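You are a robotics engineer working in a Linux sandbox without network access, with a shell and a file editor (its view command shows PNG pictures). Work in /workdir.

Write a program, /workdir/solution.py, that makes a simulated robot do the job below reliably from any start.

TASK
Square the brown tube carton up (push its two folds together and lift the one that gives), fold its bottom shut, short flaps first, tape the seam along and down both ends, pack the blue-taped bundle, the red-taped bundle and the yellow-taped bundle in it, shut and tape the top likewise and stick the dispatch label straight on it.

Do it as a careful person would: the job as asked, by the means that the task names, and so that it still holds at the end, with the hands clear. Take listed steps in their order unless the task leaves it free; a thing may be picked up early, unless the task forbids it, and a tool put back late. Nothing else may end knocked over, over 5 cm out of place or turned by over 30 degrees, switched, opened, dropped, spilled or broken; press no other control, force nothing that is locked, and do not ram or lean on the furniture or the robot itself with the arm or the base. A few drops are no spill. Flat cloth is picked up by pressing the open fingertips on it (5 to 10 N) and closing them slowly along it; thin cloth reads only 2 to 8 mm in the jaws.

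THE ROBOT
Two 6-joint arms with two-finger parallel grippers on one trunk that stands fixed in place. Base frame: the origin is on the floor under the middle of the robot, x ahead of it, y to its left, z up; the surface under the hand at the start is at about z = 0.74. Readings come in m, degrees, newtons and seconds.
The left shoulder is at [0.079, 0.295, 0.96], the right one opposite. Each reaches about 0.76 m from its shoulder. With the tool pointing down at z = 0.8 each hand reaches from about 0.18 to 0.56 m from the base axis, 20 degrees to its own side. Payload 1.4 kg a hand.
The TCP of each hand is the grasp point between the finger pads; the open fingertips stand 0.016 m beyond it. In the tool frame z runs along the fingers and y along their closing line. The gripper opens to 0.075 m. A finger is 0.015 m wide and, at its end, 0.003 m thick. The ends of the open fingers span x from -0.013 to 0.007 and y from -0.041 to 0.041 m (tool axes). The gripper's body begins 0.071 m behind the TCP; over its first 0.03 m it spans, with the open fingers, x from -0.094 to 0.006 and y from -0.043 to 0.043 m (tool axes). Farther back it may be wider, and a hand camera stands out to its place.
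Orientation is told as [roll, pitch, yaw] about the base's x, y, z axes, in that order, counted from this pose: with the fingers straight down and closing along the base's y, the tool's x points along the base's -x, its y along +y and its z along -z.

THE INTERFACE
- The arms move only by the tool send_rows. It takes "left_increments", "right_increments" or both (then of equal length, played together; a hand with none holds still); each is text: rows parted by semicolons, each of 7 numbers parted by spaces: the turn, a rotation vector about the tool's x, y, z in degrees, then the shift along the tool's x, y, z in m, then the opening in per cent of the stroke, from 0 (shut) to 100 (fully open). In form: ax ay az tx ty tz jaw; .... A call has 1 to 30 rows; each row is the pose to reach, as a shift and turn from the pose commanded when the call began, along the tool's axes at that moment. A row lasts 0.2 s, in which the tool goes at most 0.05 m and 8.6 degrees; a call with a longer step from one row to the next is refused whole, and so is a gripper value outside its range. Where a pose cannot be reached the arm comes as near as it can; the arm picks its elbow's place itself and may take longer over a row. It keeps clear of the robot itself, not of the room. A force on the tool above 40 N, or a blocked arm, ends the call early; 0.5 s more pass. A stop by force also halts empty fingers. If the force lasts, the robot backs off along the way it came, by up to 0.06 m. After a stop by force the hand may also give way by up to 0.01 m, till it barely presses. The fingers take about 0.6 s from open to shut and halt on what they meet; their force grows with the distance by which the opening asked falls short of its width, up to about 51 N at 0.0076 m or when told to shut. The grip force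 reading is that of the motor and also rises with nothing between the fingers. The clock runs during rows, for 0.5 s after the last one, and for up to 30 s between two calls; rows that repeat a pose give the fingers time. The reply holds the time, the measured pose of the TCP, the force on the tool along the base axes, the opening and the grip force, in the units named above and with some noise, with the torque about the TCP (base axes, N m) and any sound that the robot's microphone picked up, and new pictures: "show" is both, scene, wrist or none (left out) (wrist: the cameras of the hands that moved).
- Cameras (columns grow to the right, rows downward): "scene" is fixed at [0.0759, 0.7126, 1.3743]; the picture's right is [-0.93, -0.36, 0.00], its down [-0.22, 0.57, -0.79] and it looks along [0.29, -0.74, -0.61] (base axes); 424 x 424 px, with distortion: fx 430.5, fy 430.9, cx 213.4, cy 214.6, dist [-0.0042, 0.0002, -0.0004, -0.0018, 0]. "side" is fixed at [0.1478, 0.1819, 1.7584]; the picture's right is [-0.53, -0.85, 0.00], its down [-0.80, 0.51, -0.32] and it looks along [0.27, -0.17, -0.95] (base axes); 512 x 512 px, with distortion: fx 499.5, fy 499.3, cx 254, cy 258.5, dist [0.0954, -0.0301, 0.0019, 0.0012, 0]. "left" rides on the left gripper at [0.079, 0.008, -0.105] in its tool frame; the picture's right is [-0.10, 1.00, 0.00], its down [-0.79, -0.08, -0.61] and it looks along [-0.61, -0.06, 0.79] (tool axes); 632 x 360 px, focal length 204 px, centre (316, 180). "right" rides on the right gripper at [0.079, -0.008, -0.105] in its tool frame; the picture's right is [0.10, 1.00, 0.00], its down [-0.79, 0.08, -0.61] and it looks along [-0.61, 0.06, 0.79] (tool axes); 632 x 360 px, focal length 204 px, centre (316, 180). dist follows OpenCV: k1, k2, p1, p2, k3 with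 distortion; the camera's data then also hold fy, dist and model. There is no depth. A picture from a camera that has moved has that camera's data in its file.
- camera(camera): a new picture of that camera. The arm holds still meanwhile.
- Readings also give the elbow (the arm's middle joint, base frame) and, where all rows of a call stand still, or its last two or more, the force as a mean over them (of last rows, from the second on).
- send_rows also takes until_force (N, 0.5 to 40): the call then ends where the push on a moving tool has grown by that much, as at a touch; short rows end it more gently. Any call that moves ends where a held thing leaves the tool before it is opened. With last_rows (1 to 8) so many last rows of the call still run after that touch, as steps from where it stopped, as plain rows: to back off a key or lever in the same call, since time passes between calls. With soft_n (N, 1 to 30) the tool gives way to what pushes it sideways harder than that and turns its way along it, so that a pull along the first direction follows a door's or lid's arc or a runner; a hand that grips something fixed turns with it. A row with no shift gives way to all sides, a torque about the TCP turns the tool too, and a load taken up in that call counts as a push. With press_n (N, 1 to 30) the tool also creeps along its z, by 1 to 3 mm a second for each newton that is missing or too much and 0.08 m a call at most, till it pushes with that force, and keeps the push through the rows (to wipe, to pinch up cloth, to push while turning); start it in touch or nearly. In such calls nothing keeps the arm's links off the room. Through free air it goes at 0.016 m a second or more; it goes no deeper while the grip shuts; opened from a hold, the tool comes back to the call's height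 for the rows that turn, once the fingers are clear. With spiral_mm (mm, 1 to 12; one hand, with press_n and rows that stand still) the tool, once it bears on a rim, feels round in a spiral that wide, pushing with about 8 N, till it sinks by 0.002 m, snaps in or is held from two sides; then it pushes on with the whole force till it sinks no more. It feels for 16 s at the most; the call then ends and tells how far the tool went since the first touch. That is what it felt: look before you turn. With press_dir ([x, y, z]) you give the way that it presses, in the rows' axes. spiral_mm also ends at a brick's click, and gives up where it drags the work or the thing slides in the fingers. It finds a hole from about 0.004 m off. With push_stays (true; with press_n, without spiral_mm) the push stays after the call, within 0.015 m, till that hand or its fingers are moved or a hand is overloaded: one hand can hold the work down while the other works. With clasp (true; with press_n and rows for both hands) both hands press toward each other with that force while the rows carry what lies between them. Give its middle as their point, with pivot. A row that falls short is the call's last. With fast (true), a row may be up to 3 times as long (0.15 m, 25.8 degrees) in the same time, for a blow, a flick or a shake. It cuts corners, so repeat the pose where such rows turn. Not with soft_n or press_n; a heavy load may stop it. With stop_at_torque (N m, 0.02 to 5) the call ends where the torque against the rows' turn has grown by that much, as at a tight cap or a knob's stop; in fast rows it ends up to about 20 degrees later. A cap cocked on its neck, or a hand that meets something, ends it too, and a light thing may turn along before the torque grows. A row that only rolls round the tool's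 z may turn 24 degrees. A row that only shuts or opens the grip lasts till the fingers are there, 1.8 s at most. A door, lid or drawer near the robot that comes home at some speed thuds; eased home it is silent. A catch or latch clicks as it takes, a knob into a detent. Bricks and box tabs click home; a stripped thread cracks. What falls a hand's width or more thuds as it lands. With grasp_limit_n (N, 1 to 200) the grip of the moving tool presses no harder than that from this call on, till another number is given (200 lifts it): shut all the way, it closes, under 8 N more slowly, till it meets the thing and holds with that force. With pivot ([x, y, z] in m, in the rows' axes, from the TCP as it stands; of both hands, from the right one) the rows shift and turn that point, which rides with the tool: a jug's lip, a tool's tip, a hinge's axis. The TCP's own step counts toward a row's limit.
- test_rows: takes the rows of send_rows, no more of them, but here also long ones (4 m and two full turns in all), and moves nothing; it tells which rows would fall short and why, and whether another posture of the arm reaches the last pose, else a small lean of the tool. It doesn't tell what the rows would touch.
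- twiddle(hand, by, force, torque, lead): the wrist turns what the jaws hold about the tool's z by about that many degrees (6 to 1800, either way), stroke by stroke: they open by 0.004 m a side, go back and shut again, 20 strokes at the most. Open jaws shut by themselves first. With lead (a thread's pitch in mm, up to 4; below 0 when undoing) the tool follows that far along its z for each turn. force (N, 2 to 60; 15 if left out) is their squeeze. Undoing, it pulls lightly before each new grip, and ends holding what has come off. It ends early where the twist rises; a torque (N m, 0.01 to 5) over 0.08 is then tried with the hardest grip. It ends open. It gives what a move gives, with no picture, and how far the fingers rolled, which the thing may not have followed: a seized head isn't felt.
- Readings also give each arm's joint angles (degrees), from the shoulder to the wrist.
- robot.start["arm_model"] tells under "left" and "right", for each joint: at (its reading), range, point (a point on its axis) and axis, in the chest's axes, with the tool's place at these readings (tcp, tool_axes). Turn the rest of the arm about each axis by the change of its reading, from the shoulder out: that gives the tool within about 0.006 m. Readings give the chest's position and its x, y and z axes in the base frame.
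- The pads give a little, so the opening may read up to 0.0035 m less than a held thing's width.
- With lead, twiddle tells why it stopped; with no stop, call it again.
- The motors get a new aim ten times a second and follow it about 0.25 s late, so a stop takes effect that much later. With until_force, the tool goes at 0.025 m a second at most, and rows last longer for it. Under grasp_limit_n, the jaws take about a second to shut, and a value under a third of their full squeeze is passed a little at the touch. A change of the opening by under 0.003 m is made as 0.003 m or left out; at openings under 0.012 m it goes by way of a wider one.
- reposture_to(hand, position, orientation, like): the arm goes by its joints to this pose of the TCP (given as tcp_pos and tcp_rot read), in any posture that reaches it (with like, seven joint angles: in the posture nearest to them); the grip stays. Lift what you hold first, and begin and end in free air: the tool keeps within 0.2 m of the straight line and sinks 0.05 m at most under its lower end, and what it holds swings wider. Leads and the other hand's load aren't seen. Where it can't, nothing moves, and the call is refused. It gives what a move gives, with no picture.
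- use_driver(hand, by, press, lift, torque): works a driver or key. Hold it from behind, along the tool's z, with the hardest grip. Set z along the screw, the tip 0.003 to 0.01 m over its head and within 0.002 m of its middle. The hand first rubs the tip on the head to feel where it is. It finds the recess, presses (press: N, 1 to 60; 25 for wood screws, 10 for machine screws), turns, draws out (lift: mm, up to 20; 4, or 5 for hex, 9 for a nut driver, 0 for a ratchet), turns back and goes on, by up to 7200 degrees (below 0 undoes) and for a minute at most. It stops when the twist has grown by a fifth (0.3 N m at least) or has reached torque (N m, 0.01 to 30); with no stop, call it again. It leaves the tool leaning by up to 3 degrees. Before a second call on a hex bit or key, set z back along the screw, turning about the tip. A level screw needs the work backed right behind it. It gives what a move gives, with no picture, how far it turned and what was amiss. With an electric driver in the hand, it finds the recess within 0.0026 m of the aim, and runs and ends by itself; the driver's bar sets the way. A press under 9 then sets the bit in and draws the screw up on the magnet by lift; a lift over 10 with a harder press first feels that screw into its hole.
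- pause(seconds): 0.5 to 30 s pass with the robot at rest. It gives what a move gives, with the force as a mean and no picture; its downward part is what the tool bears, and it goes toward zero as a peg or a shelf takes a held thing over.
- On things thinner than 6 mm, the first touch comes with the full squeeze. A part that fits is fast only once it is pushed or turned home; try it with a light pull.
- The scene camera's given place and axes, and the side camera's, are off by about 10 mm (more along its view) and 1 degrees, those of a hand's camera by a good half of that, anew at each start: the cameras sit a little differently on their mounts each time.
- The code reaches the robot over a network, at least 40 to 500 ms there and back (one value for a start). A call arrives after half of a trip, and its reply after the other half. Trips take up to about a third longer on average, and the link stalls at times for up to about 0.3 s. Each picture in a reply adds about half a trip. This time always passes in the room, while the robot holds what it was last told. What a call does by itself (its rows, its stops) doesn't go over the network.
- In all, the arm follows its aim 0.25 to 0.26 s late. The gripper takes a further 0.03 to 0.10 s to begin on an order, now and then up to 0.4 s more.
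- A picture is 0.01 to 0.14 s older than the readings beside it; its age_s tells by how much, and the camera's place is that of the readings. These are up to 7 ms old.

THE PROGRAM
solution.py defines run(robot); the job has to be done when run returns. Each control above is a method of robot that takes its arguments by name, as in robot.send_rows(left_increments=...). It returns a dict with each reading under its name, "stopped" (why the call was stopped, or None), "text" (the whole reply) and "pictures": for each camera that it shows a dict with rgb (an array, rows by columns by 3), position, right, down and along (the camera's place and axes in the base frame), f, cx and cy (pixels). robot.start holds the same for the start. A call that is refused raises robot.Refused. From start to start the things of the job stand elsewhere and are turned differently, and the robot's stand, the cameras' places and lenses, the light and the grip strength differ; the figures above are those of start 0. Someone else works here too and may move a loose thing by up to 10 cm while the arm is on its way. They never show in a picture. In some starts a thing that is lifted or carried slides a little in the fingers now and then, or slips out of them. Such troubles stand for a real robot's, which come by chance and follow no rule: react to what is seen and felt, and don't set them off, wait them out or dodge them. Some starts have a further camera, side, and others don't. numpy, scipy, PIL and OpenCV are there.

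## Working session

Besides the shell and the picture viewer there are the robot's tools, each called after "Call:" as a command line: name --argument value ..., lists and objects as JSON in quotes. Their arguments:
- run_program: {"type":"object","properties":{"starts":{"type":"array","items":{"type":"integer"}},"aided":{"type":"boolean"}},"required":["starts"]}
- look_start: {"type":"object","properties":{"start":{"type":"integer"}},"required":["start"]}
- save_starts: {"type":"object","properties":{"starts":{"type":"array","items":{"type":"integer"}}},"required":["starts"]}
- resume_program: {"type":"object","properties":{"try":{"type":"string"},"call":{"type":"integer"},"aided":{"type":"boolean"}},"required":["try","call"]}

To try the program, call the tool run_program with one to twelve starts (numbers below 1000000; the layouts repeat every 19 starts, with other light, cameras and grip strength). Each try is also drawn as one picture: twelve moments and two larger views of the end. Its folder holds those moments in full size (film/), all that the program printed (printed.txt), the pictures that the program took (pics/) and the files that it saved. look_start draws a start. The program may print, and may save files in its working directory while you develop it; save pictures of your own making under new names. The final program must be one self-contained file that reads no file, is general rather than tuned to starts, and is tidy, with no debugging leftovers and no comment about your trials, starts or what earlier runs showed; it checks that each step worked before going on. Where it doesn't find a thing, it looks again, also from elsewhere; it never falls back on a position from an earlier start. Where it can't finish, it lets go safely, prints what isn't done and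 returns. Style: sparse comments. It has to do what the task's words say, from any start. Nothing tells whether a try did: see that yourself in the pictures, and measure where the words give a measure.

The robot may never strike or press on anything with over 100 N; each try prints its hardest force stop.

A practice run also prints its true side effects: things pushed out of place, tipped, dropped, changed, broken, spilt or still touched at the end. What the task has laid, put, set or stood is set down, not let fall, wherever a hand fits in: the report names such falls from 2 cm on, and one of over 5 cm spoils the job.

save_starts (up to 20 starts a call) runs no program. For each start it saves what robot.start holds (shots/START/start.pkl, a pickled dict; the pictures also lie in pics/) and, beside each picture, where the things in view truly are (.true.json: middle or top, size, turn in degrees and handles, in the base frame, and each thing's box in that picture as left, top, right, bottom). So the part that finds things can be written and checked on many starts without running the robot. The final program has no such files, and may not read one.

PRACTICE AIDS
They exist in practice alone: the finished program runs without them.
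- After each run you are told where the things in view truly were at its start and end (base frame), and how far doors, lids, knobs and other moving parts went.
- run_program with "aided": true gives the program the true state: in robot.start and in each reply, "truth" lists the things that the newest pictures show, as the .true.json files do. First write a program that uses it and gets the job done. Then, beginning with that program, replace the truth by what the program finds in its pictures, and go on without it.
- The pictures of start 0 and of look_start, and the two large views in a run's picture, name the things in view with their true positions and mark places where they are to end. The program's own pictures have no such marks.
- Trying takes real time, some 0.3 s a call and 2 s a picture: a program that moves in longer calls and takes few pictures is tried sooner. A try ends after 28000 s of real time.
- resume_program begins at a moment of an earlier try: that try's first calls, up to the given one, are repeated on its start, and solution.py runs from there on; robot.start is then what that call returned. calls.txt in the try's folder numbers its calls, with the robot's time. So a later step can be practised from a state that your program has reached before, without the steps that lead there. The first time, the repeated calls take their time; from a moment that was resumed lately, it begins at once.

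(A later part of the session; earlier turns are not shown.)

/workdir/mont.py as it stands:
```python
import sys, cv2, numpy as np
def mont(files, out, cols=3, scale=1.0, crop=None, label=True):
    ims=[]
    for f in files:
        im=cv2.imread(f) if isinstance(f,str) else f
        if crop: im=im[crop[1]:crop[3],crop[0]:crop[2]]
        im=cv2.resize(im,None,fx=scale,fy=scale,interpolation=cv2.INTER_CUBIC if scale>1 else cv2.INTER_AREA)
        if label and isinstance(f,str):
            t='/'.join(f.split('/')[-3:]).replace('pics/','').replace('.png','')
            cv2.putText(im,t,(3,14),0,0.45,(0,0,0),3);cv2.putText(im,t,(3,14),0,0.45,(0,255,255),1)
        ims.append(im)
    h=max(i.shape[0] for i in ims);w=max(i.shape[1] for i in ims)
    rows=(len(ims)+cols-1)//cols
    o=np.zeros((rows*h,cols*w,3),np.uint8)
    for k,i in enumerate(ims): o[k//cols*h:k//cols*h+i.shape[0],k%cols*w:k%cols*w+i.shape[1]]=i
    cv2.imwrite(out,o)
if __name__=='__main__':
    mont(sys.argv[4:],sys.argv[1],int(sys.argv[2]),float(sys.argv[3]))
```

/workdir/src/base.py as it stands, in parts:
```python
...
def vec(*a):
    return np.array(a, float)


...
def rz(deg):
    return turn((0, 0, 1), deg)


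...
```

Call:
run_program --starts '[9]' --aided true

```text
start 9: the program ran to its end; ended at 34 s after 21 calls; force stops 0; side effects: tube carton left is still touched; picture: runs/016_start9/film.png
truly, at the start (base frame, m): brown tube carton middle [0.253, -0.202, 0.742], turned -90.0 degrees; blue-taped bundle middle [0.388, -0.02, 0.758], turned -97.0 degrees; brown tube carton inside top [0.208, -0.202, 0.823], turned -90.0 degrees; red-taped bundle middle [0.38, 0.065, 0.758], turned -90.0 degrees; yellow-taped bundle middle [0.444, 0.207, 0.758], turned 140.0 degrees; dispatch label middle [0.524, -0.435, 0.815], turned -92.0 degrees; brown tube carton back wall middle [0.252, -0.362, 0.751], turned to 178.0 degrees (shut 90.0, open 0.0); brown tube carton back top flap middle [0.343, -0.362, 0.751], turned to 0.0 degrees (shut 90.0, open 0.0); brown tube carton front top flap middle [0.344, -0.203, 0.742], turned to 0.0 degrees (shut 90.0, open 0.0); brown tube carton left wall middle [0.253, -0.162, 0.748], turned to 2.0 degrees (shut 90.0, open 0.0); brown tube carton left top flap middle [0.34, -0.162, 0.748], turned to 0.0 degrees (shut 90.0, open 0.0); brown tube carton back bottom flap middle [0.161, -0.362, 0.751], turned to 0.0 degrees (shut 90.0, open 0.0); brown tube carton front bottom flap middle [0.161, -0.202, 0.742], turned to 0.0 degrees (shut 90.0, open 0.0); brown tube carton left bottom flap middle [0.165, -0.162, 0.748], turned to 0.0 degrees (shut 90.0, open 0.0); label feeder middle [0.55, -0.436, 0.777], turned -92.0 degrees; blue tape gun middle [0.343, -0.598, 0.769], turned 5.0 degrees
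truly, at the end (base frame, m): brown tube carton middle [0.248, -0.241, 0.742], turned -92.0 degrees; blue-taped bundle middle [0.388, -0.02, 0.758], turned -97.0 degrees; brown tube carton inside top [0.203, -0.24, 0.823], turned -92.0 degrees; red-taped bundle middle [0.38, 0.065, 0.758], turned -90.0 degrees; yellow-taped bundle middle [0.444, 0.207, 0.758], turned 140.0 degrees; dispatch label middle [0.524, -0.435, 0.815], turned -92.0 degrees; brown tube carton left wall middle [0.25, -0.201, 0.748], turned to 2.0 degrees (shut 90.0, open 0.0); brown tube carton left top flap middle [0.337, -0.205, 0.748], turned to 0.0 degrees (shut 90.0, open 0.0); brown tube carton front top flap middle [0.339, -0.245, 0.742], turned to 0.0 degrees (shut 90.0, open 0.0); brown tube carton left bottom flap middle [0.162, -0.198, 0.748], turned to 0.0 degrees (shut 90.0, open 0.0); brown tube carton front bottom flap middle [0.157, -0.238, 0.742], turned to 0.0 degrees (shut 90.0, open 0.0); brown tube carton back top flap middle [0.333, -0.405, 0.752], turned to -1.0 degrees (shut 90.0, open 0.0); brown tube carton back wall middle [0.242, -0.401, 0.751], turned to 178.0 degrees (shut 90.0, open 0.0); brown tube carton back bottom flap middle [0.15, -0.397, 0.751], turned to 0.0 degrees (shut 90.0, open 0.0); label feeder middle [0.55, -0.436, 0.777], turned -92.0 degrees; blue tape gun middle [0.343, -0.598, 0.769], turned 5.0 degrees
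truly, parts that move: brown tube carton back wall turns from 90 (shut) to 0 (open) degrees: 178 at the start, 178 to 178 on the way, 178 at the end; brown tube carton back top flap turns from 90 (shut) to 0 (open) degrees: 0 at the start, -3.9 to 0 on the way, -1 at the end; brown tube carton front top flap turns from 90 (shut) to 0 (open) degrees: 0 at the start, 0 to 0 on the way, 0 at the end; brown tube carton left wall turns from 90 (shut) to 0 (open) degrees: 2 at the start, 2 to 2 on the way, 2 at the end; brown tube carton left top flap turns from 90 (shut) to 0 (open) degrees: 0 at the start, 0 to 0 on the way, 0 at the end; brown tube carton back bottom flap turns from 90 (shut) to 0 (open) degrees: 0 at the start, 0 to 0 on the way, 0 at the end; brown tube carton front bottom flap turns from 90 (shut) to 0 (open) degrees: 0 at the start, 0 to 0 on the way, 0 at the end; brown tube carton left bottom flap turns from 90 (shut) to 0 (open) degrees: 0 at the start, 0 to 0 on the way, 0 at the end
   <1 send_rows> right hand out of reach, approached as far as the arm can: row 16 (row 16: joint 4 at its end (1 is at the shoulder); short by 0.004 m and 3.0 degrees)
[down] t=8  
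   l (0.284 -0.200 0.775|-1 -35 -54) e[14 -18 34] F[1 1 8] w74.9
   r (0.403 -0.346 0.755|25 0 90) e[1 1 1] F[6 0 -2] w0.0
   T  ([0.249, -0.24, 0.742], -92.0, 0) [0.204, -0.239, 0.823] kb=0 kt=0 kw=178 fb=0 ft=0 lb=0 lt=0 lw=2 rt=-0
[in] t=10  
   r (0.382 -0.347 0.754|24 0 90) e[7 0 -1] F[4 1 0] w0.0
   T  ([0.249, -0.24, 0.742], -92.0, 0) [0.204, -0.239, 0.823] kb=0 kt=0 kw=178 fb=0 ft=0 lb=0 lt=0 lw=2 rt=-0
[20] t=12  
   r (0.381 -0.347 0.768|23 0 90) e[10 -0 -8] F[2 0 -2] w0.0
   T  ([0.248, -0.241, 0.742], -92.0, 0) [0.204, -0.239, 0.823] kb=0 kt=-4 kw=178 fb=0 ft=0 lb=0 lt=0 lw=2 rt=-0
[60] t=16  
   r (0.343 -0.347 0.803|25 0 90) e[0 -1 -4] F[2 0 -1] w0.0
   T  ([0.248, -0.241, 0.742], -92.0, 0) [0.203, -0.239, 0.823] kb=0 kt=-1 kw=178 fb=0 ft=0 lb=0 lt=0 lw=2
[90] t=18  
   r (0.312 -0.347 0.803|26 0 90) e[-0 0 -3] F[4 -0 -2] w0.0
   T  ([0.248, -0.241, 0.742], -92.0, 0) [0.203, -0.239, 0.823] kb=0 kt=-1 kw=178 fb=0 ft=0 lb=0 lt=0 lw=2
[off] t=22  
   r (0.352 -0.346 0.903|25 0 90) e[-0 1 -2] F[-5 -1 -2] w0.0
   T  ([0.248, -0.241, 0.742], -92.0, 0) [0.203, -0.239, 0.823] kb=0 kt=-1 kw=178 fb=0 ft=0 lb=0 lt=0 lw=2
   T  ([0.248, -0.241, 0.742], -92.0, 0) [0.203, -0.24, 0.823] kb=0 kt=-1 kw=178 fb=0 ft=0 lb=0 lt=0 lw=2
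```

```bash
cd /workdir; cat src/base.py; cat src/motion.py; cat src/dev.py; cat mk.sh
```

```text
import math

import cv2
import numpy as np
from scipy.optimize import least_squares
from scipy.spatial.transform import Rotation

UP = np.array([0.0, 0.0, 1.0])
DOWN_POSE = np.diag([-1.0, 1.0, -1.0])
HANDS = ("left", "right")


def vec(*a):
    return np.array(a, float)


def unit(v):
    v = np.asarray(v, float)
    return v / (np.linalg.norm(v) + 1e-12)


def turn(axis, deg):
    return Rotation.from_rotvec(unit(axis) * math.radians(deg)).as_matrix()


def rx(deg):
    return turn((1, 0, 0), deg)


def ry(deg):
    return turn((0, 1, 0), deg)


def rz(deg):
    return turn((0, 0, 1), deg)


def rotvec(R):
    return np.degrees(Rotation.from_matrix(R).as_rotvec())


def from_rotvec(v):
    return Rotation.from_rotvec(np.radians(v)).as_matrix()


def wrap(deg, period=360.0):
    return (deg + period / 2) % period - period / 2


def heading(v):
    return math.degrees(math.atan2(v[1], v[0]))


class Pose:
    def __init__(self, p=(0, 0, 0), R=None):
        self.p = np.array(p, float)
        self.R = np.eye(3) if R is None else np.array(R, float)

    def __matmul__(self, o):
        if isinstance(o, Pose):
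            return Pose(self.p + self.R @ o.p, self.R @ o.R)
        return np.asarray(o, float) @ self.R.T + self.p

    def inv(self):
        return Pose(-self.R.T @ self.p, self.R.T)

    def moved(self, *d):
        return Pose(self.p + np.ravel(d), self.R)

    def turned(self, R, about):
        return Pose(about + R @ (self.p - about), R @ self.R)

    def blend(self, o, t):
        return Pose(self.p + t * (o.p - self.p), self.R @ from_rotvec(t * rotvec(self.R.T @ o.R)))

    def gap(self, o):
        return np.linalg.norm(o.p - self.p), np.linalg.norm(rotvec(self.R.T @ o.R))

    def __repr__(self):
        return "(%.4f %.4f %.4f | %.1f %.1f %.1f)" % (*self.p, *to_rpy(self.R))


def from_rpy(rpy):
    return Rotation.from_euler("xyz", rpy, degrees=True).as_matrix() @ DOWN_POSE


def to_rpy(R):
    M = R @ DOWN_POSE
    return [math.degrees(math.atan2(M[2, 1], M[2, 2])), math.degrees(-math.asin(np.clip(M[2, 0], -1, 1))),
            math.degrees(math.atan2(M[1, 0], M[0, 0]))]


def tool_axes(fingers, camera_side):
    """Orientation with the fingers along one direction and the hand camera toward another."""
    z = unit(fingers)
    x = unit(camera_side - z * np.dot(camera_side, z))
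    return np.column_stack([x, np.cross(z, x), z])


def aim(yaw, lean=0.0, roll=0.0):
    """Fingers down, leaning outward along the heading yaw, then rolled about themselves."""
    return rz(yaw) @ ry(-lean) @ DOWN_POSE @ rz(roll)


# ---------------------------------------------------------------- kinematics

ROOT = {"left": vec(0.06, 0.3, 0.96), "right": vec(0.06, -0.3, 0.96)}
UPPER, FORE, FORE_BEND = 0.264, math.hypot(0.245, 0.06), math.degrees(math.atan2(0.06, 0.245))
WRIST_LINK, WRIST_TO_TCP = 0.074, vec(0.044, 0.0, 0.1663)
LEVEL_POSE = np.array([[0, 0, 1.0], [0, 1, 0], [-1, 0, 0]])
LOW, HIGH = vec(-148, -88, 2, -88, -88, -118), vec(148, 118, 175, 88, 88, 118)


def joints_of(hand, reading):
    q = reading[hand + "_joint angles"]
    s = -1 if hand == "left" else 1
    return vec(s * q[0], q[1], q[3], q[4], -s * (q[5] - 90), s * q[6])


def joint_readings(hand, q):
    s = -1 if hand == "left" else 1
    return [s * q[0], q[1], 0.0, q[2], q[3], 90 - s * q[4], s * q[5]]


def chain(hand, q):
    """Points and axes of the six joints, and the tool's pose."""
    R1 = rz(q[0])
    shoulder = ROOT[hand] + R1 @ vec(0.02, 0, 0)
    elbow = shoulder + R1 @ ry(q[1]) @ vec(0, 0, UPPER)
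    R3 = R1 @ ry(q[1] + q[2] - 90)
    knuckle = elbow + R3 @ vec(0.245, 0, 0.06)
    R4 = R3 @ ry(q[3])
    wrist = knuckle + R4 @ vec(WRIST_LINK, 0, 0)
    R6 = R4 @ rz(q[4]) @ rx(q[5]) @ LEVEL_POSE
    points = np.array([ROOT[hand], shoulder, elbow, knuckle, wrist, wrist])
    axes = np.array([UP, R1[:, 1], R1[:, 1], R1[:, 1], R4[:, 2], R6[:, 2]])
    return points, axes, Pose(wrist + R6 @ WRIST_TO_TCP, R6)


def solve(hand, pose):
    """Joint angles for a pose, and their least distance from a limit in degrees (below 0: out of reach)."""
    w = pose.p - pose.R @ WRIST_TO_TCP - ROOT[hand]
    q1 = heading(w)
    M = rz(-q1) @ pose.R @ LEVEL_POSE.T
    q5 = math.degrees(math.asin(np.clip(M[1, 0], -1, 1)))
    pitch = math.atan2(-M[2, 0], M[0, 0])
    q6 = math.degrees(math.atan2(-M[1, 2], M[1, 1]))
    r = math.hypot(w[0], w[1]) - 0.02 - WRIST_LINK * math.cos(pitch)
    z = w[2] + WRIST_LINK * math.sin(pitch)
    d = math.hypot(r, z)
    bend = math.acos(np.clip((d * d - UPPER ** 2 - FORE ** 2) / (2 * UPPER * FORE), -1, 1))
    q2 = math.degrees(math.atan2(r, z) - math.atan2(FORE * math.sin(bend), UPPER + FORE * math.cos(bend)))
    q3 = math.degrees(bend) + FORE_BEND
    q = vec(q1, q2, q3, wrap(math.degrees(pitch) - q2 - q3 + 90), q5, q6)
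    return q, min((q - LOW).min(), (HIGH - q).min(), (UPPER + FORE - 0.004 - d) * 500)


TIP = vec(-0.002, 0.0, 0.016)


def at_tip(point, R):
    return Pose(np.asarray(point, float) - R @ TIP, R)


# ---------------------------------------------------------------- motion

class Arms:
    def __init__(self, robot):
        self.robot = robot
        self.last = robot.start
        self.cmd = {h: self.read(h) for h in HANDS}
        self.jaw = {h: min(100.0, robot.start[h + "_width"] / 0.00075) for h in HANDS}

    def read(self, hand, reply=None):
        reply = reply or self.last
        return Pose(reply[hand + "_tcp_pos"], from_rpy(reply[hand + "_tcp_rot"]))

    def force(self, hand):
        return np.array(self.last[hand + "_force"])

    def width(self, hand):
        return self.last[hand + "_width"]

    def send(self, rows, **options):
        """rows: for each hand a list of (pose, jaw)."""
        count = max(len(r) for r in rows.values())
        for first in range(0, count, 30):
            text, ends = {}, {}
            for hand, todo in rows.items():
                part = [todo[min(i, len(todo) - 1)] for i in range(first, min(first + 30, count))]
                back = self.cmd[hand].inv()
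                steps = [(back @ pose, jaw) for pose, jaw in part]
                text[hand + "_increments"] = ";".join(
                    "%.3f %.3f %.3f %.5f %.5f %.5f %.1f" % (*rotvec(s.R), *s.p, jaw) for s, jaw in steps)
                ends[hand] = part[-1]
            self.last = self.robot.send_rows(**text, **options)
            for hand, (pose, jaw) in ends.items():
                self.cmd[hand], self.jaw[hand] = pose, jaw
            if self.last["stopped"] or "out of reach" in self.last["text"]:
                for hand in rows:
                    self.cmd[hand] = self.read(hand)
                return False
        return True

    def move(self, speed=0.2, spin=35.0, jaw=None, hold=0, options=None, **paths):
        """Both hands pass their poses in step."""
        paths = {h: p if isinstance(p, list) else [p] for h, p in paths.items()}
        rows = {h: [] for h in paths}
        here = {h: self.cmd[h] for h in paths}
        jaws = {h: (jaw or {}).get(h, self.jaw[h]) for h in paths}
        for k in range(max(len(p) for p in paths.values())):
            goal = {h: p[min(k, len(p) - 1)] for h, p in paths.items()}
            gaps = np.array([here[h].gap(goal[h]) for h in paths]).max(0)
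            n = max(1, math.ceil(max(gaps[0] / (0.2 * speed), gaps[1] / (0.2 * spin)) - 1e-6))
            for h in paths:
                rows[h] += [(here[h].blend(goal[h], (i + 1) / n), jaws[h]) for i in range(n)]
            here = goal
        for h in paths:
            rows[h] += rows[h][-1:] * hold
        return self.send(rows, **(options or {}))

    def grip(self, options=None, **jaws):
        return self.send({h: [(self.cmd[h], j)] for h, j in jaws.items()}, **(options or {}))

    def swing(self, **goals):
        """Moves by the joints, so that every pose on the way is within reach."""
        ends = {h: (solve(h, self.cmd[h])[0], solve(h, g)[0]) for h, g in goals.items()}
        n = 1
        for h, (a, b) in ends.items():
            way = [chain(h, a + (b - a) * t)[2] for t in np.linspace(0, 1, 21)]
            gaps = np.array([u.gap(v) for u, v in zip(way, way[1:])]).max(0) * 20
            n = max(n, math.ceil(max(gaps[0] / 0.045, gaps[1] / 7.8)))
        return self.move(speed=0.245, spin=42, **{
            h: [chain(h, a + (b - a) * (i + 1) / n)[2] for i in range(n)] for h, (a, b) in ends.items()})

    def look(self, camera):
        reply = self.robot.camera(camera=camera)
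        return reply["pictures"][camera]


import pickle
np.set_printoptions(precision=4, suppress=True, linewidth=200)
def truth(reply):
    t = reply.get("truth") or []
    if isinstance(t, dict): t = t.get("things", t)
    return {x["name"]: x for x in t}
def st(A, tag=""):
    r = A.last
    print("[%s] t=%.1f stop=%s" % (tag, r["time_s"], r["stopped"]), {k: v for k, v in r.items() if "sound" in k or "heard" in k})
    for h in HANDS:
        m = A.read(h); d = (m.p - A.cmd[h].p) * 1000
        print("   ", h[0], m, "err", d.round(1), rotvec(m.R @ A.cmd[h].R.T).round(1), "F", r[h + "_force"], "w", r[h + "_width"], r[h + "_grasp_force"])
def tr(A, cams=("scene", "side"), tag=""):
    T = {}
    for c in cams:
        T.update(truth(A.robot.camera(camera=c)))
    c = T.get("brown tube carton")
    print("   TRUTH", tag, c and (c["centre"], c["yaw"], c["tilt"]), T.get("brown tube carton inside", {}).get("top"),
          {n[18:].replace(" flap", ""): t["now"] for n, t in T.items() if "now" in t})
    for n, t in T.items():
        if not any(k in n for k in ("carton", "leaflet", "bundle", "feeder", "label", "gun")): print("      ", t)
    return T
def chk(h, *poses):
    for g in poses:
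        q, m = solve(h, g)
        if m < 1: print("UNREACHABLE", h, g, q.round(0), round(m, 1))
def tr(A, cams=("scene", "side"), tag=""):
    T = {}
    for c in cams:
        T.update(truth(A.robot.camera(camera=c)))
    c = T.get("brown tube carton")
    ab = lambda n: "".join(w[0] for w in n[18:].replace(" flap", "").replace("back", "kack").split())
    print("   T", tag, c and (c["centre"], c["yaw"], c["tilt"]), T.get("brown tube carton inside", {}).get("top"),
          " ".join("%s=%.0f" % (ab(n), t["now"]) for n, t in sorted(T.items()) if "now" in t))
    for n, t in T.items():
        if not any(k in n for k in ("carton", "leaflet", "bundle", "feeder", "label", "gun")): print("      ", t)
    return T
def st(A, tag="", hands=HANDS):
    r = A.last
    print("[%s] t=%.0f %s" % (tag, r["time_s"], r["stopped"] or ""), [l for l in r["text"].split("\n") if "sound" in l or "hear" in l] or "")
    for h in hands:
        m = A.read(h); d = (m.p - A.cmd[h].p) * 1000
        print("   %s (%.3f %.3f %.3f|%.0f %.0f %.0f) e[%.0f %.0f %.0f] F[%.0f %.0f %.0f] w%.1f" % (h[0], *m.p, *to_rpy(m.R), *d, *r[h + "_force"], r[h + "_width"]*1000))
STD = ("time_s", "left_", "right_", "chest ", "left joints allow", "right joints allow")
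class Spy:
    def __init__(self, robot):
        self.r = robot; self.start = robot.start; self.Refused = robot.Refused; self.n = 0
    def __getattr__(self, name):
        f = getattr(self.r, name)
        def g(**kw):
            r = f(**kw); self.n += 1
            extra = [l for l in r["text"].split("\n") if l and not l.startswith(STD) and l != "taken"]
            if extra: print("   <%d %s> %s" % (self.n, name, " | ".join(extra)[:400]))
            return r
        return g
#!/bin/bash
cd /workdir; cat src/base.py src/motion.py src/dev.py "$@" > solution.py; python3 -m py_compile solution.py
```

```bash
cd /workdir; ls; ls runs; cat exp/e1.py; cat exp/e2.py; cat exp/e3.py; cat exp/e4.py; cat tl.py
```

```text
__pycache__
exp
mk.sh
mont.py
pics
runs
shots
solution.py
src
start0
tl.py
v
002_start11
003_start8
004_start17
005_start17
006_start17
007_start17
008_start17
009_start17
010_start17
011_start17
012_start17
013_start17
014_start9
015_start9
016_start9

def run(robot):
    A = Arms(robot)
    print([m for m in dir(robot) if not m.startswith('_')])
    print(robot.start.keys()); print(robot.start.get('truth'))
    st(A, 'start')
    log = []
    def shot(h):
        r = robot.camera(camera=h); log.append(r); return r
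    A.swing(left=Pose((0.25,0.45,0.98), aim(30,10)))
    print(A.last['text'])
    # gun
    for p, R in [((0.33,-0.42,0.88), aim(0,-15)), ((0.44,-0.40,0.84), aim(0,-20)), ((0.46,-0.33,0.80), aim(-60,0)), ((0.50,-0.20,0.95), aim(40,20)),((0.48,0.0,0.97), aim(20,35))]:
        g = Pose(p, R); print(solve('right', g))
        A.swing(right=g); st(A); r = shot('right')
    print(r['text'])
    A.swing(left=Pose((0.50,0.2,0.97), aim(0,35))); st(A); shot('left')
    shot('scene'); shot('side')
    pickle.dump(log, open('log.pkl','wb'))

def run(robot):
    A = Arms(robot)
    log = []
    def shot(h):
        r = robot.camera(camera=h); r['A'] = dict(A.last); r['A'].pop('pictures', None); log.append(r); return r
    L = Pose((0.36,0.13,1.0), aim(-90, 45))
    chk('left', L)
    A.swing(left=L, right=Pose((0.33,-0.05,0.93), aim(0)))
    st(A); shot('left')
    A.grip(right=0); shot('left'); shot('right')
    A.swing(right=Pose((0.36,-0.08,0.93), aim(90))); shot('left')
    A.grip(right=100); shot('left')
    A.swing(right=Pose((0.36,-0.08,0.93), aim(-70))); shot('left')
    pickle.dump(log, open('log.pkl','wb'))
    # square up
    A.grip(left=0, right=0)
    L = Pose((0.36,0.045,0.85), aim(0)); R = Pose((0.36,-0.39,0.85), aim(0))
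    A.swing(left=L, right=R)
    L = L.moved(0,0,-0.091); R = R.moved(0,0,-0.091)
    chk('left', L); chk('right', R)
    A.move(left=L, right=R, speed=0.1); st(A, 'down'); tr(A); shot('right'); shot('left')
    A.move(left=L.moved(0,-0.01,0), right=R.moved(0,0.022,0), speed=0.03); st(A, 'in'); tr(A); shot('right')
    B = vec(0.36,-0.21,0.742)
    def arc(a, r=0.157): return Pose(B + vec(0,-r*math.cos(math.radians(a)), r*math.sin(math.radians(a))+0.012), aim(0))
    A.move(right=[arc(a) for a in range(5,31,5)], speed=0.05); st(A,'30'); tr(A); shot('right')

def run(robot):
    robot = Spy(robot); A = Arms(robot)
    A.jaw = dict(left=0, right=0)
    A.move(left=A.cmd['left'].moved(0,0,0.05), right=A.cmd['right'].moved(0,0,0.07), jaw=dict(right=100))
    L = at_tip((0.36,-0.06,0.74), aim(-50,20))
    Rr = ry(-20)@aim(-90)
    def fing(p, R=Rr):
        s = 1 if R[0,1] < 0 else -1
        return Pose(vec(*p) - R@(TIP+vec(0,s*0.0375,0)), R)
    R0 = fing((0.218,-0.30,0.742))
    chk('left', L); chk('right', R0)
    A.swing(left=L.moved(0,0,0.05), right=R0.moved(0,0,0.06))
    A.move(left=L, right=R0, speed=0.05); st(A,'down'); print(A.last['text'][:300], A.last.keys()); tr(A, ('right',))
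    H = vec(0.309,-0.30,0.749)
    def arc(a, r=0.068): return fing(H + vec(-r*math.cos(math.radians(a)), 0, r*math.sin(math.radians(a))-0.008))
    A.move(right=arc(0), speed=0.03); st(A,'in'); tr(A, ('right',))
    A.move(right=[arc(a) for a in (5,10,15,20)], speed=0.03); st(A,'20'); tr(A, ('right','scene'))
    A.move(right=[arc(a,0.06) for a in (30,40,50,60)], speed=0.05); st(A,'60'); tr(A, ('right','scene'))
    A.move(right=[arc(a,0.05) for a in (70,80,90)], speed=0.05); st(A,'90'); tr(A, ('right','scene'))
    A.move(right=A.cmd['right'].moved(0,0,0.08), speed=0.05); st(A,'off'); tr(A, ('right','scene'))
    robot.pause(seconds=10); tr(A, ('scene','side'))

def run(robot):
    robot = Spy(robot); A = Arms(robot)
    L = at_tip((0.275,-0.19,0.728), aim(-55,30))
    RR = ry(25)@aim(90); R0 = at_tip((0.395,-0.345,0.739), RR)
    chk('left', L); chk('right', R0)
    A.swing(left=L.moved(0,0,0.15), right=R0.moved(0,0,0.15)); A.grip(left=100,right=0)
    A.move(left=L, right=R0, speed=0.1); st(A,'down'); tr(A, ('right',))
    H = vec(0.304,-0.345,0.749)
    def arc(a, r=0.062): return at_tip(H + vec(0.002+r*math.cos(math.radians(a)), 0, r*math.sin(math.radians(a))-0.008), RR)
    A.move(right=arc(0), speed=0.03); st(A,'in',['right']); tr(A, ('right',))
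    A.move(right=[arc(a) for a in (5,10,15,20)], speed=0.03); st(A,'20',['right']); tr(A, ('right','scene'))
    A.move(right=[arc(a,0.06) for a in (30,40,50,60)], speed=0.05); st(A,'60',['right']); tr(A, ('right','scene'))
    A.move(right=[arc(a,0.05) for a in (70,80,90)], speed=0.05); st(A,'90',['right']); tr(A, ('right','scene'))
    A.move(right=A.cmd['right'].moved(0.04,0,0.10), speed=0.05); st(A,'off',['right']); tr(A, ('right','scene'))
    robot.pause(seconds=10); tr(A, ('scene','side'))
import pickle,json,sys,glob,os
import numpy as np, cv2
exec(open('/workdir/src/base.py').read())
from mont import mont
np.set_printoptions(precision=4,suppress=True,linewidth=200)
def proj(c,P):
    P=np.atleast_2d(P)-c['position']; R=np.array([c['right'],c['down'],c['along']]); X=P@R.T
    x,y=X[:,0]/X[:,2],X[:,1]/X[:,2]
    if 'dist' in c:
        k1,k2,p1,p2,k3=c['dist']; r=x*x+y*y; g=1+k1*r+k2*r*r+k3*r**3
        x,y=x*g+2*p1*x*y+p2*(r+2*x*x),y*g+p1*(r+2*y*y)+2*p2*x*y
    return np.c_[c['f']*x+c['cx'],c.get('fy',c['f'])*y+c['cy']]
def truth(r): return {x['name']:x for x in r.get('truth') or []}
def poly(im,pts,s=1,col=(0,255,0),closed=True):
    cv2.polylines(im,[np.round((np.array(pts)+0.5)*s*8-4).astype(np.int32)],closed,col,1,cv2.LINE_AA,3)
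def loadpic(path):
    c=json.load(open(path.replace('.png','.json'))); c={k:(np.array(v) if isinstance(v,list) else v) for k,v in c.items()}; c['rgb']=cv2.imread(path)[:,:,::-1].copy(); return c
def tri(obs,x0=(0.3,0,0.8)):
    r=least_squares(lambda P:np.concatenate([proj(c,P)[0]-np.array(u) for c,u in obs]),x0); return r.x,np.abs(r.fun).max()
def onz(c,u,z):
    r=least_squares(lambda P:proj(c,vec(P[0],P[1],z))[0]-np.array(u),(c['position']+c['along']*(z-c['position'][2])/c['along'][2])[:2]); return r.x
```

View /workdir/start0/pics/000_scene.png

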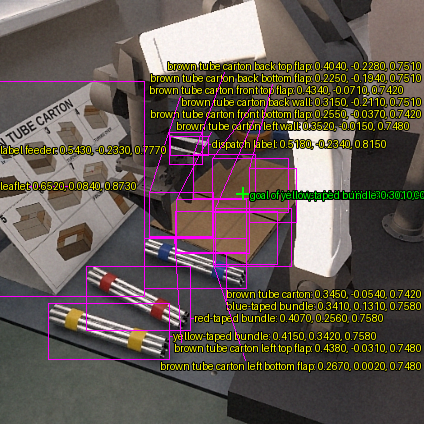

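View /workdir/start0/pics/000_side.png

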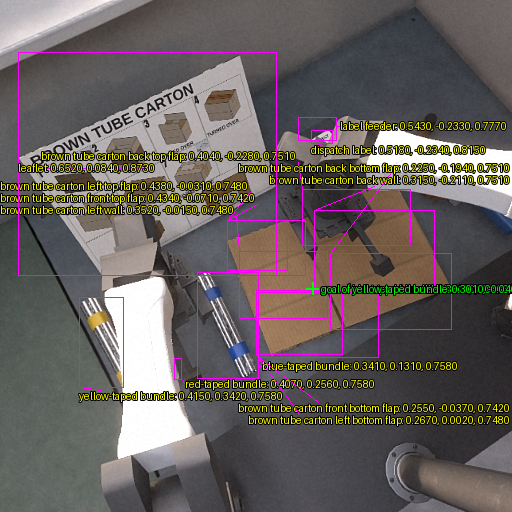

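```bash
cd /workdir; cat runs/004_start17/calls.txt | cut -c1-200; ls runs/004_start17; python3 -c "
import json
print(json.dumps(json.load(open('shots/17/pics/000_scene.true.json')))[:6000])"; ls v shots/17 shots/17/pics
```

```text
1 3.4 s send_rows
2 3.5 s camera
3 4.7 s send_rows
4 4.8 s camera
5 5.0 s camera
6 8.0 s send_rows
7 8.1 s camera
8 9.4 s send_rows
9 9.5 s camera
10 14.3 s send_rows
11 14.4 s camera
12 15.7 s send_rows
13 19.4 s send_rows
14 21.0 s send_rows
15 21.1 s camera
16 21.2 s camera
17 21.4 s camera
18 21.5 s camera
19 23.0 s send_rows
20 23.1 s camera
21 23.2 s camera
22 23.4 s camera
23 26.2 s send_rows
24 26.3 s camera
25 26.5 s camera
26 26.6 s camera
calls.txt
film
film.png
log.pkl
pics
printed.txt
solution.py
{"time_s": 0.0, "things": [{"name": "brown tube carton", "centre": [0.36, -0.09, 0.742], "size": [0.24, 0.101, 0.004], "yaw": -90.0, "tilt": 0, "foot_top_z": [0.74, 0.743]}, {"name": "blue-taped bundle", "centre": [0.376, 0.097, 0.758], "size": [0.038, 0.22, 0.035], "yaw": -97.0, "tilt": 0, "foot_top_z": [0.74, 0.775], "box": [79, 155, 176, 204]}, {"name": "brown tube carton inside", "top": [0.315, -0.09, 0.823], "size": [0.228, 0.148], "yaw": -90.0}, {"name": "red-taped bundle", "centre": [0.348, 0.184, 0.758], "size": [0.038, 0.22, 0.035], "yaw": 96.0, "tilt": 0, "foot_top_z": [0.74, 0.775], "box": [54, 147, 118, 192]}, {"name": "yellow-taped bundle", "centre": [0.426, 0.324, 0.758], "size": [0.038, 0.22, 0.035], "yaw": 135.0, "tilt": 0, "foot_top_z": [0.74, 0.775], "box": [86, 88, 125, 153]}, {"name": "dispatch label", "centre": [0.585, -0.3, 0.815], "size": [0.076, 0.114, 0.0], "yaw": -90.0, "tilt": 0, "foot_top_z": [0.814, 0.816], "box": [289, 211, 362, 266]}, {"name": "brown tube carton front bottom flap", "centre": [0.269, -0.09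, 0.742], "handles": [[0.236, -0.051, 0.742]], "moves": "turns", "axis": [0.0, 1.0, 0.0], "pivot": [0.309, -0.09, 0.742], "now": 0.0, "shut_open": [90.0, 0.0], "box": [83, 233, 153, 319]}, {"name": "brown tube carton left bottom flap", "centre": [0.273, -0.05, 0.748], "handles": [[0.24, -0.076, 0.749]], "moves": "turns", "axis": [0.0, -1.0, 0.03], "pivot": [0.313, -0.05, 0.748], "now": 0.0, "shut_open": [90.0, 0.0], "box": [84, 215, 155, 283]}, {"name": "brown tube carton left wall", "centre": [0.36, -0.05, 0.748], "moves": "turns", "axis": [-1.0, 0.0, 0.0], "pivot": [0.36, -0.13, 0.749], "now": 2.0, "shut_open": [90.0, 0.0], "box": [118, 201, 196, 263]}, {"name": "brown tube carton back bottom flap", "centre": [0.269, -0.25, 0.751], "handles": [[0.236, -0.289, 0.751]], "moves": "turns", "axis": [0.0, -1.0, 0.0], "pivot": [0.309, -0.25, 0.751], "now": 0.0, "shut_open": [90.0, 0.0], "box": [117, 266, 225, 390]}, {"name": "brown tube carton back wall", "centre": [0.36, -0.25, 0.751], "moves": "turns", "axis": [-1.0, 0.0, 0.0], "pivot": [0.36, -0.37, 0.749], "now": 178.0, "shut_open": [90.0, 0.0], "box": [153, 240, 274, 364]}, {"name": "brown tube carton right bottom flap", "centre": [0.272, -0.29, 0.745], "handles": [[0.24, -0.264, 0.744]], "moves": "turns", "axis": [0.0, 1.0, -0.03], "pivot": [0.313, -0.29, 0.745], "now": -0.0, "shut_open": [90.0, 0.0], "box": [186, 363, 226, 390]}, {"name": "brown tube carton front top flap", "centre": [0.451, -0.09, 0.742], "handles": [[0.484, -0.09, 0.742]], "moves": "turns", "axis": [0.0, -1.0, 0.0], "pivot": [0.411, -0.09, 0.742], "now": 0.0, "shut_open": [90.0, 0.0], "box": [189, 181, 229, 241]}, {"name": "brown tube carton left top flap", "centre": [0.447, -0.05, 0.748], "handles": [[0.48, -0.05, 0.748]], "moves": "turns", "axis":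 [0.0, 1.0, -0.03], "pivot": [0.407, -0.05, 0.748], "now": 0.0, "shut_open": [90.0, 0.0], "box": [162, 180, 227, 240]}, {"name": "brown tube carton right wall", "centre": [0.36, -0.29, 0.745], "moves": "turns", "axis": [-1.0, 0.0, 0.0], "pivot": [0.36, -0.21, 0.743], "now": 2.0, "shut_open": [90.0, 0.0], "box": [228, 334, 272, 364]}, {"name": "brown tube carton back top flap", "centre": [0.451, -0.25, 0.751], "handles": [[0.483, -0.25, 0.751]], "moves": "turns", "axis": [0.0, 1.0, 0.0], "pivot": [0.411, -0.25, 0.751], "now": 0.0, "shut_open": [90.0, 0.0], "box": [199, 223, 307, 330]}]}
shots/17:
pics
start.pkl

shots/17/pics:
000_left.json
000_left.png
000_left.true.json
000_right.json
000_right.png
000_right.true.json
000_scene.json
000_scene.png
000_scene.true.json
000_side.json
000_side.png
000_side.true.json

v:
a.png
b.png
c.png
```

```bash
cd /workdir; cat > plan.py <<'E'
from tl import *
def things(s):
    T={}
    for f in glob.glob('shots/%d/pics/*.true.json'%s):
        for t in json.load(open(f))['things']: T[t['name']]=t
    return T
if __name__=='__main__':
    ims=[]
    for s in range(19):
        T=things(s); im=np.full((270,380,3),255,np.uint8)
        px=lambda p:(int(190-p[1]*280),int(255-p[0]*280))
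        def rect(c,sz,yaw,col):
            R=rz(yaw)[:2,:2]; cv2.polylines(im,[np.array([px(np.array(c[:2])+R@vec(a*sz[0]/2,b*sz[1]/2)) for a,b in((1,1),(1,-1),(-1,-1),(-1,1))])],True,col,1,cv2.LINE_AA)
        rect((0.06,0),(0.24,0.82),0,(128,128,128))
        for n,t in T.items():
            if 'size' not in t or 'inside' in n: continue
            if n=='brown tube carton':
                rect(vec(*t['centre'])+rz(t['yaw'])@vec(0.08,0,0),(0.4,0.26),t['yaw'],(30,90,150))
            else: rect(t['centre'],t['size'],t['yaw'],{'b':(255,0,0),'r':(0,0,255),'y':(0,190,190)}.get(n[0],(0,0,0)))
        cv2.putText(im,str(s),(5,20),0,0.7,(0,0,0),2); ims.append(im)
    ims.append(ims[0]*0+255)
    cv2.imwrite('v/layouts.png',np.vstack([np.hstack(ims[i*4:i*4+4]) for i in range(5)]))
E
python3 plan.py
```

```text
(no output)
```

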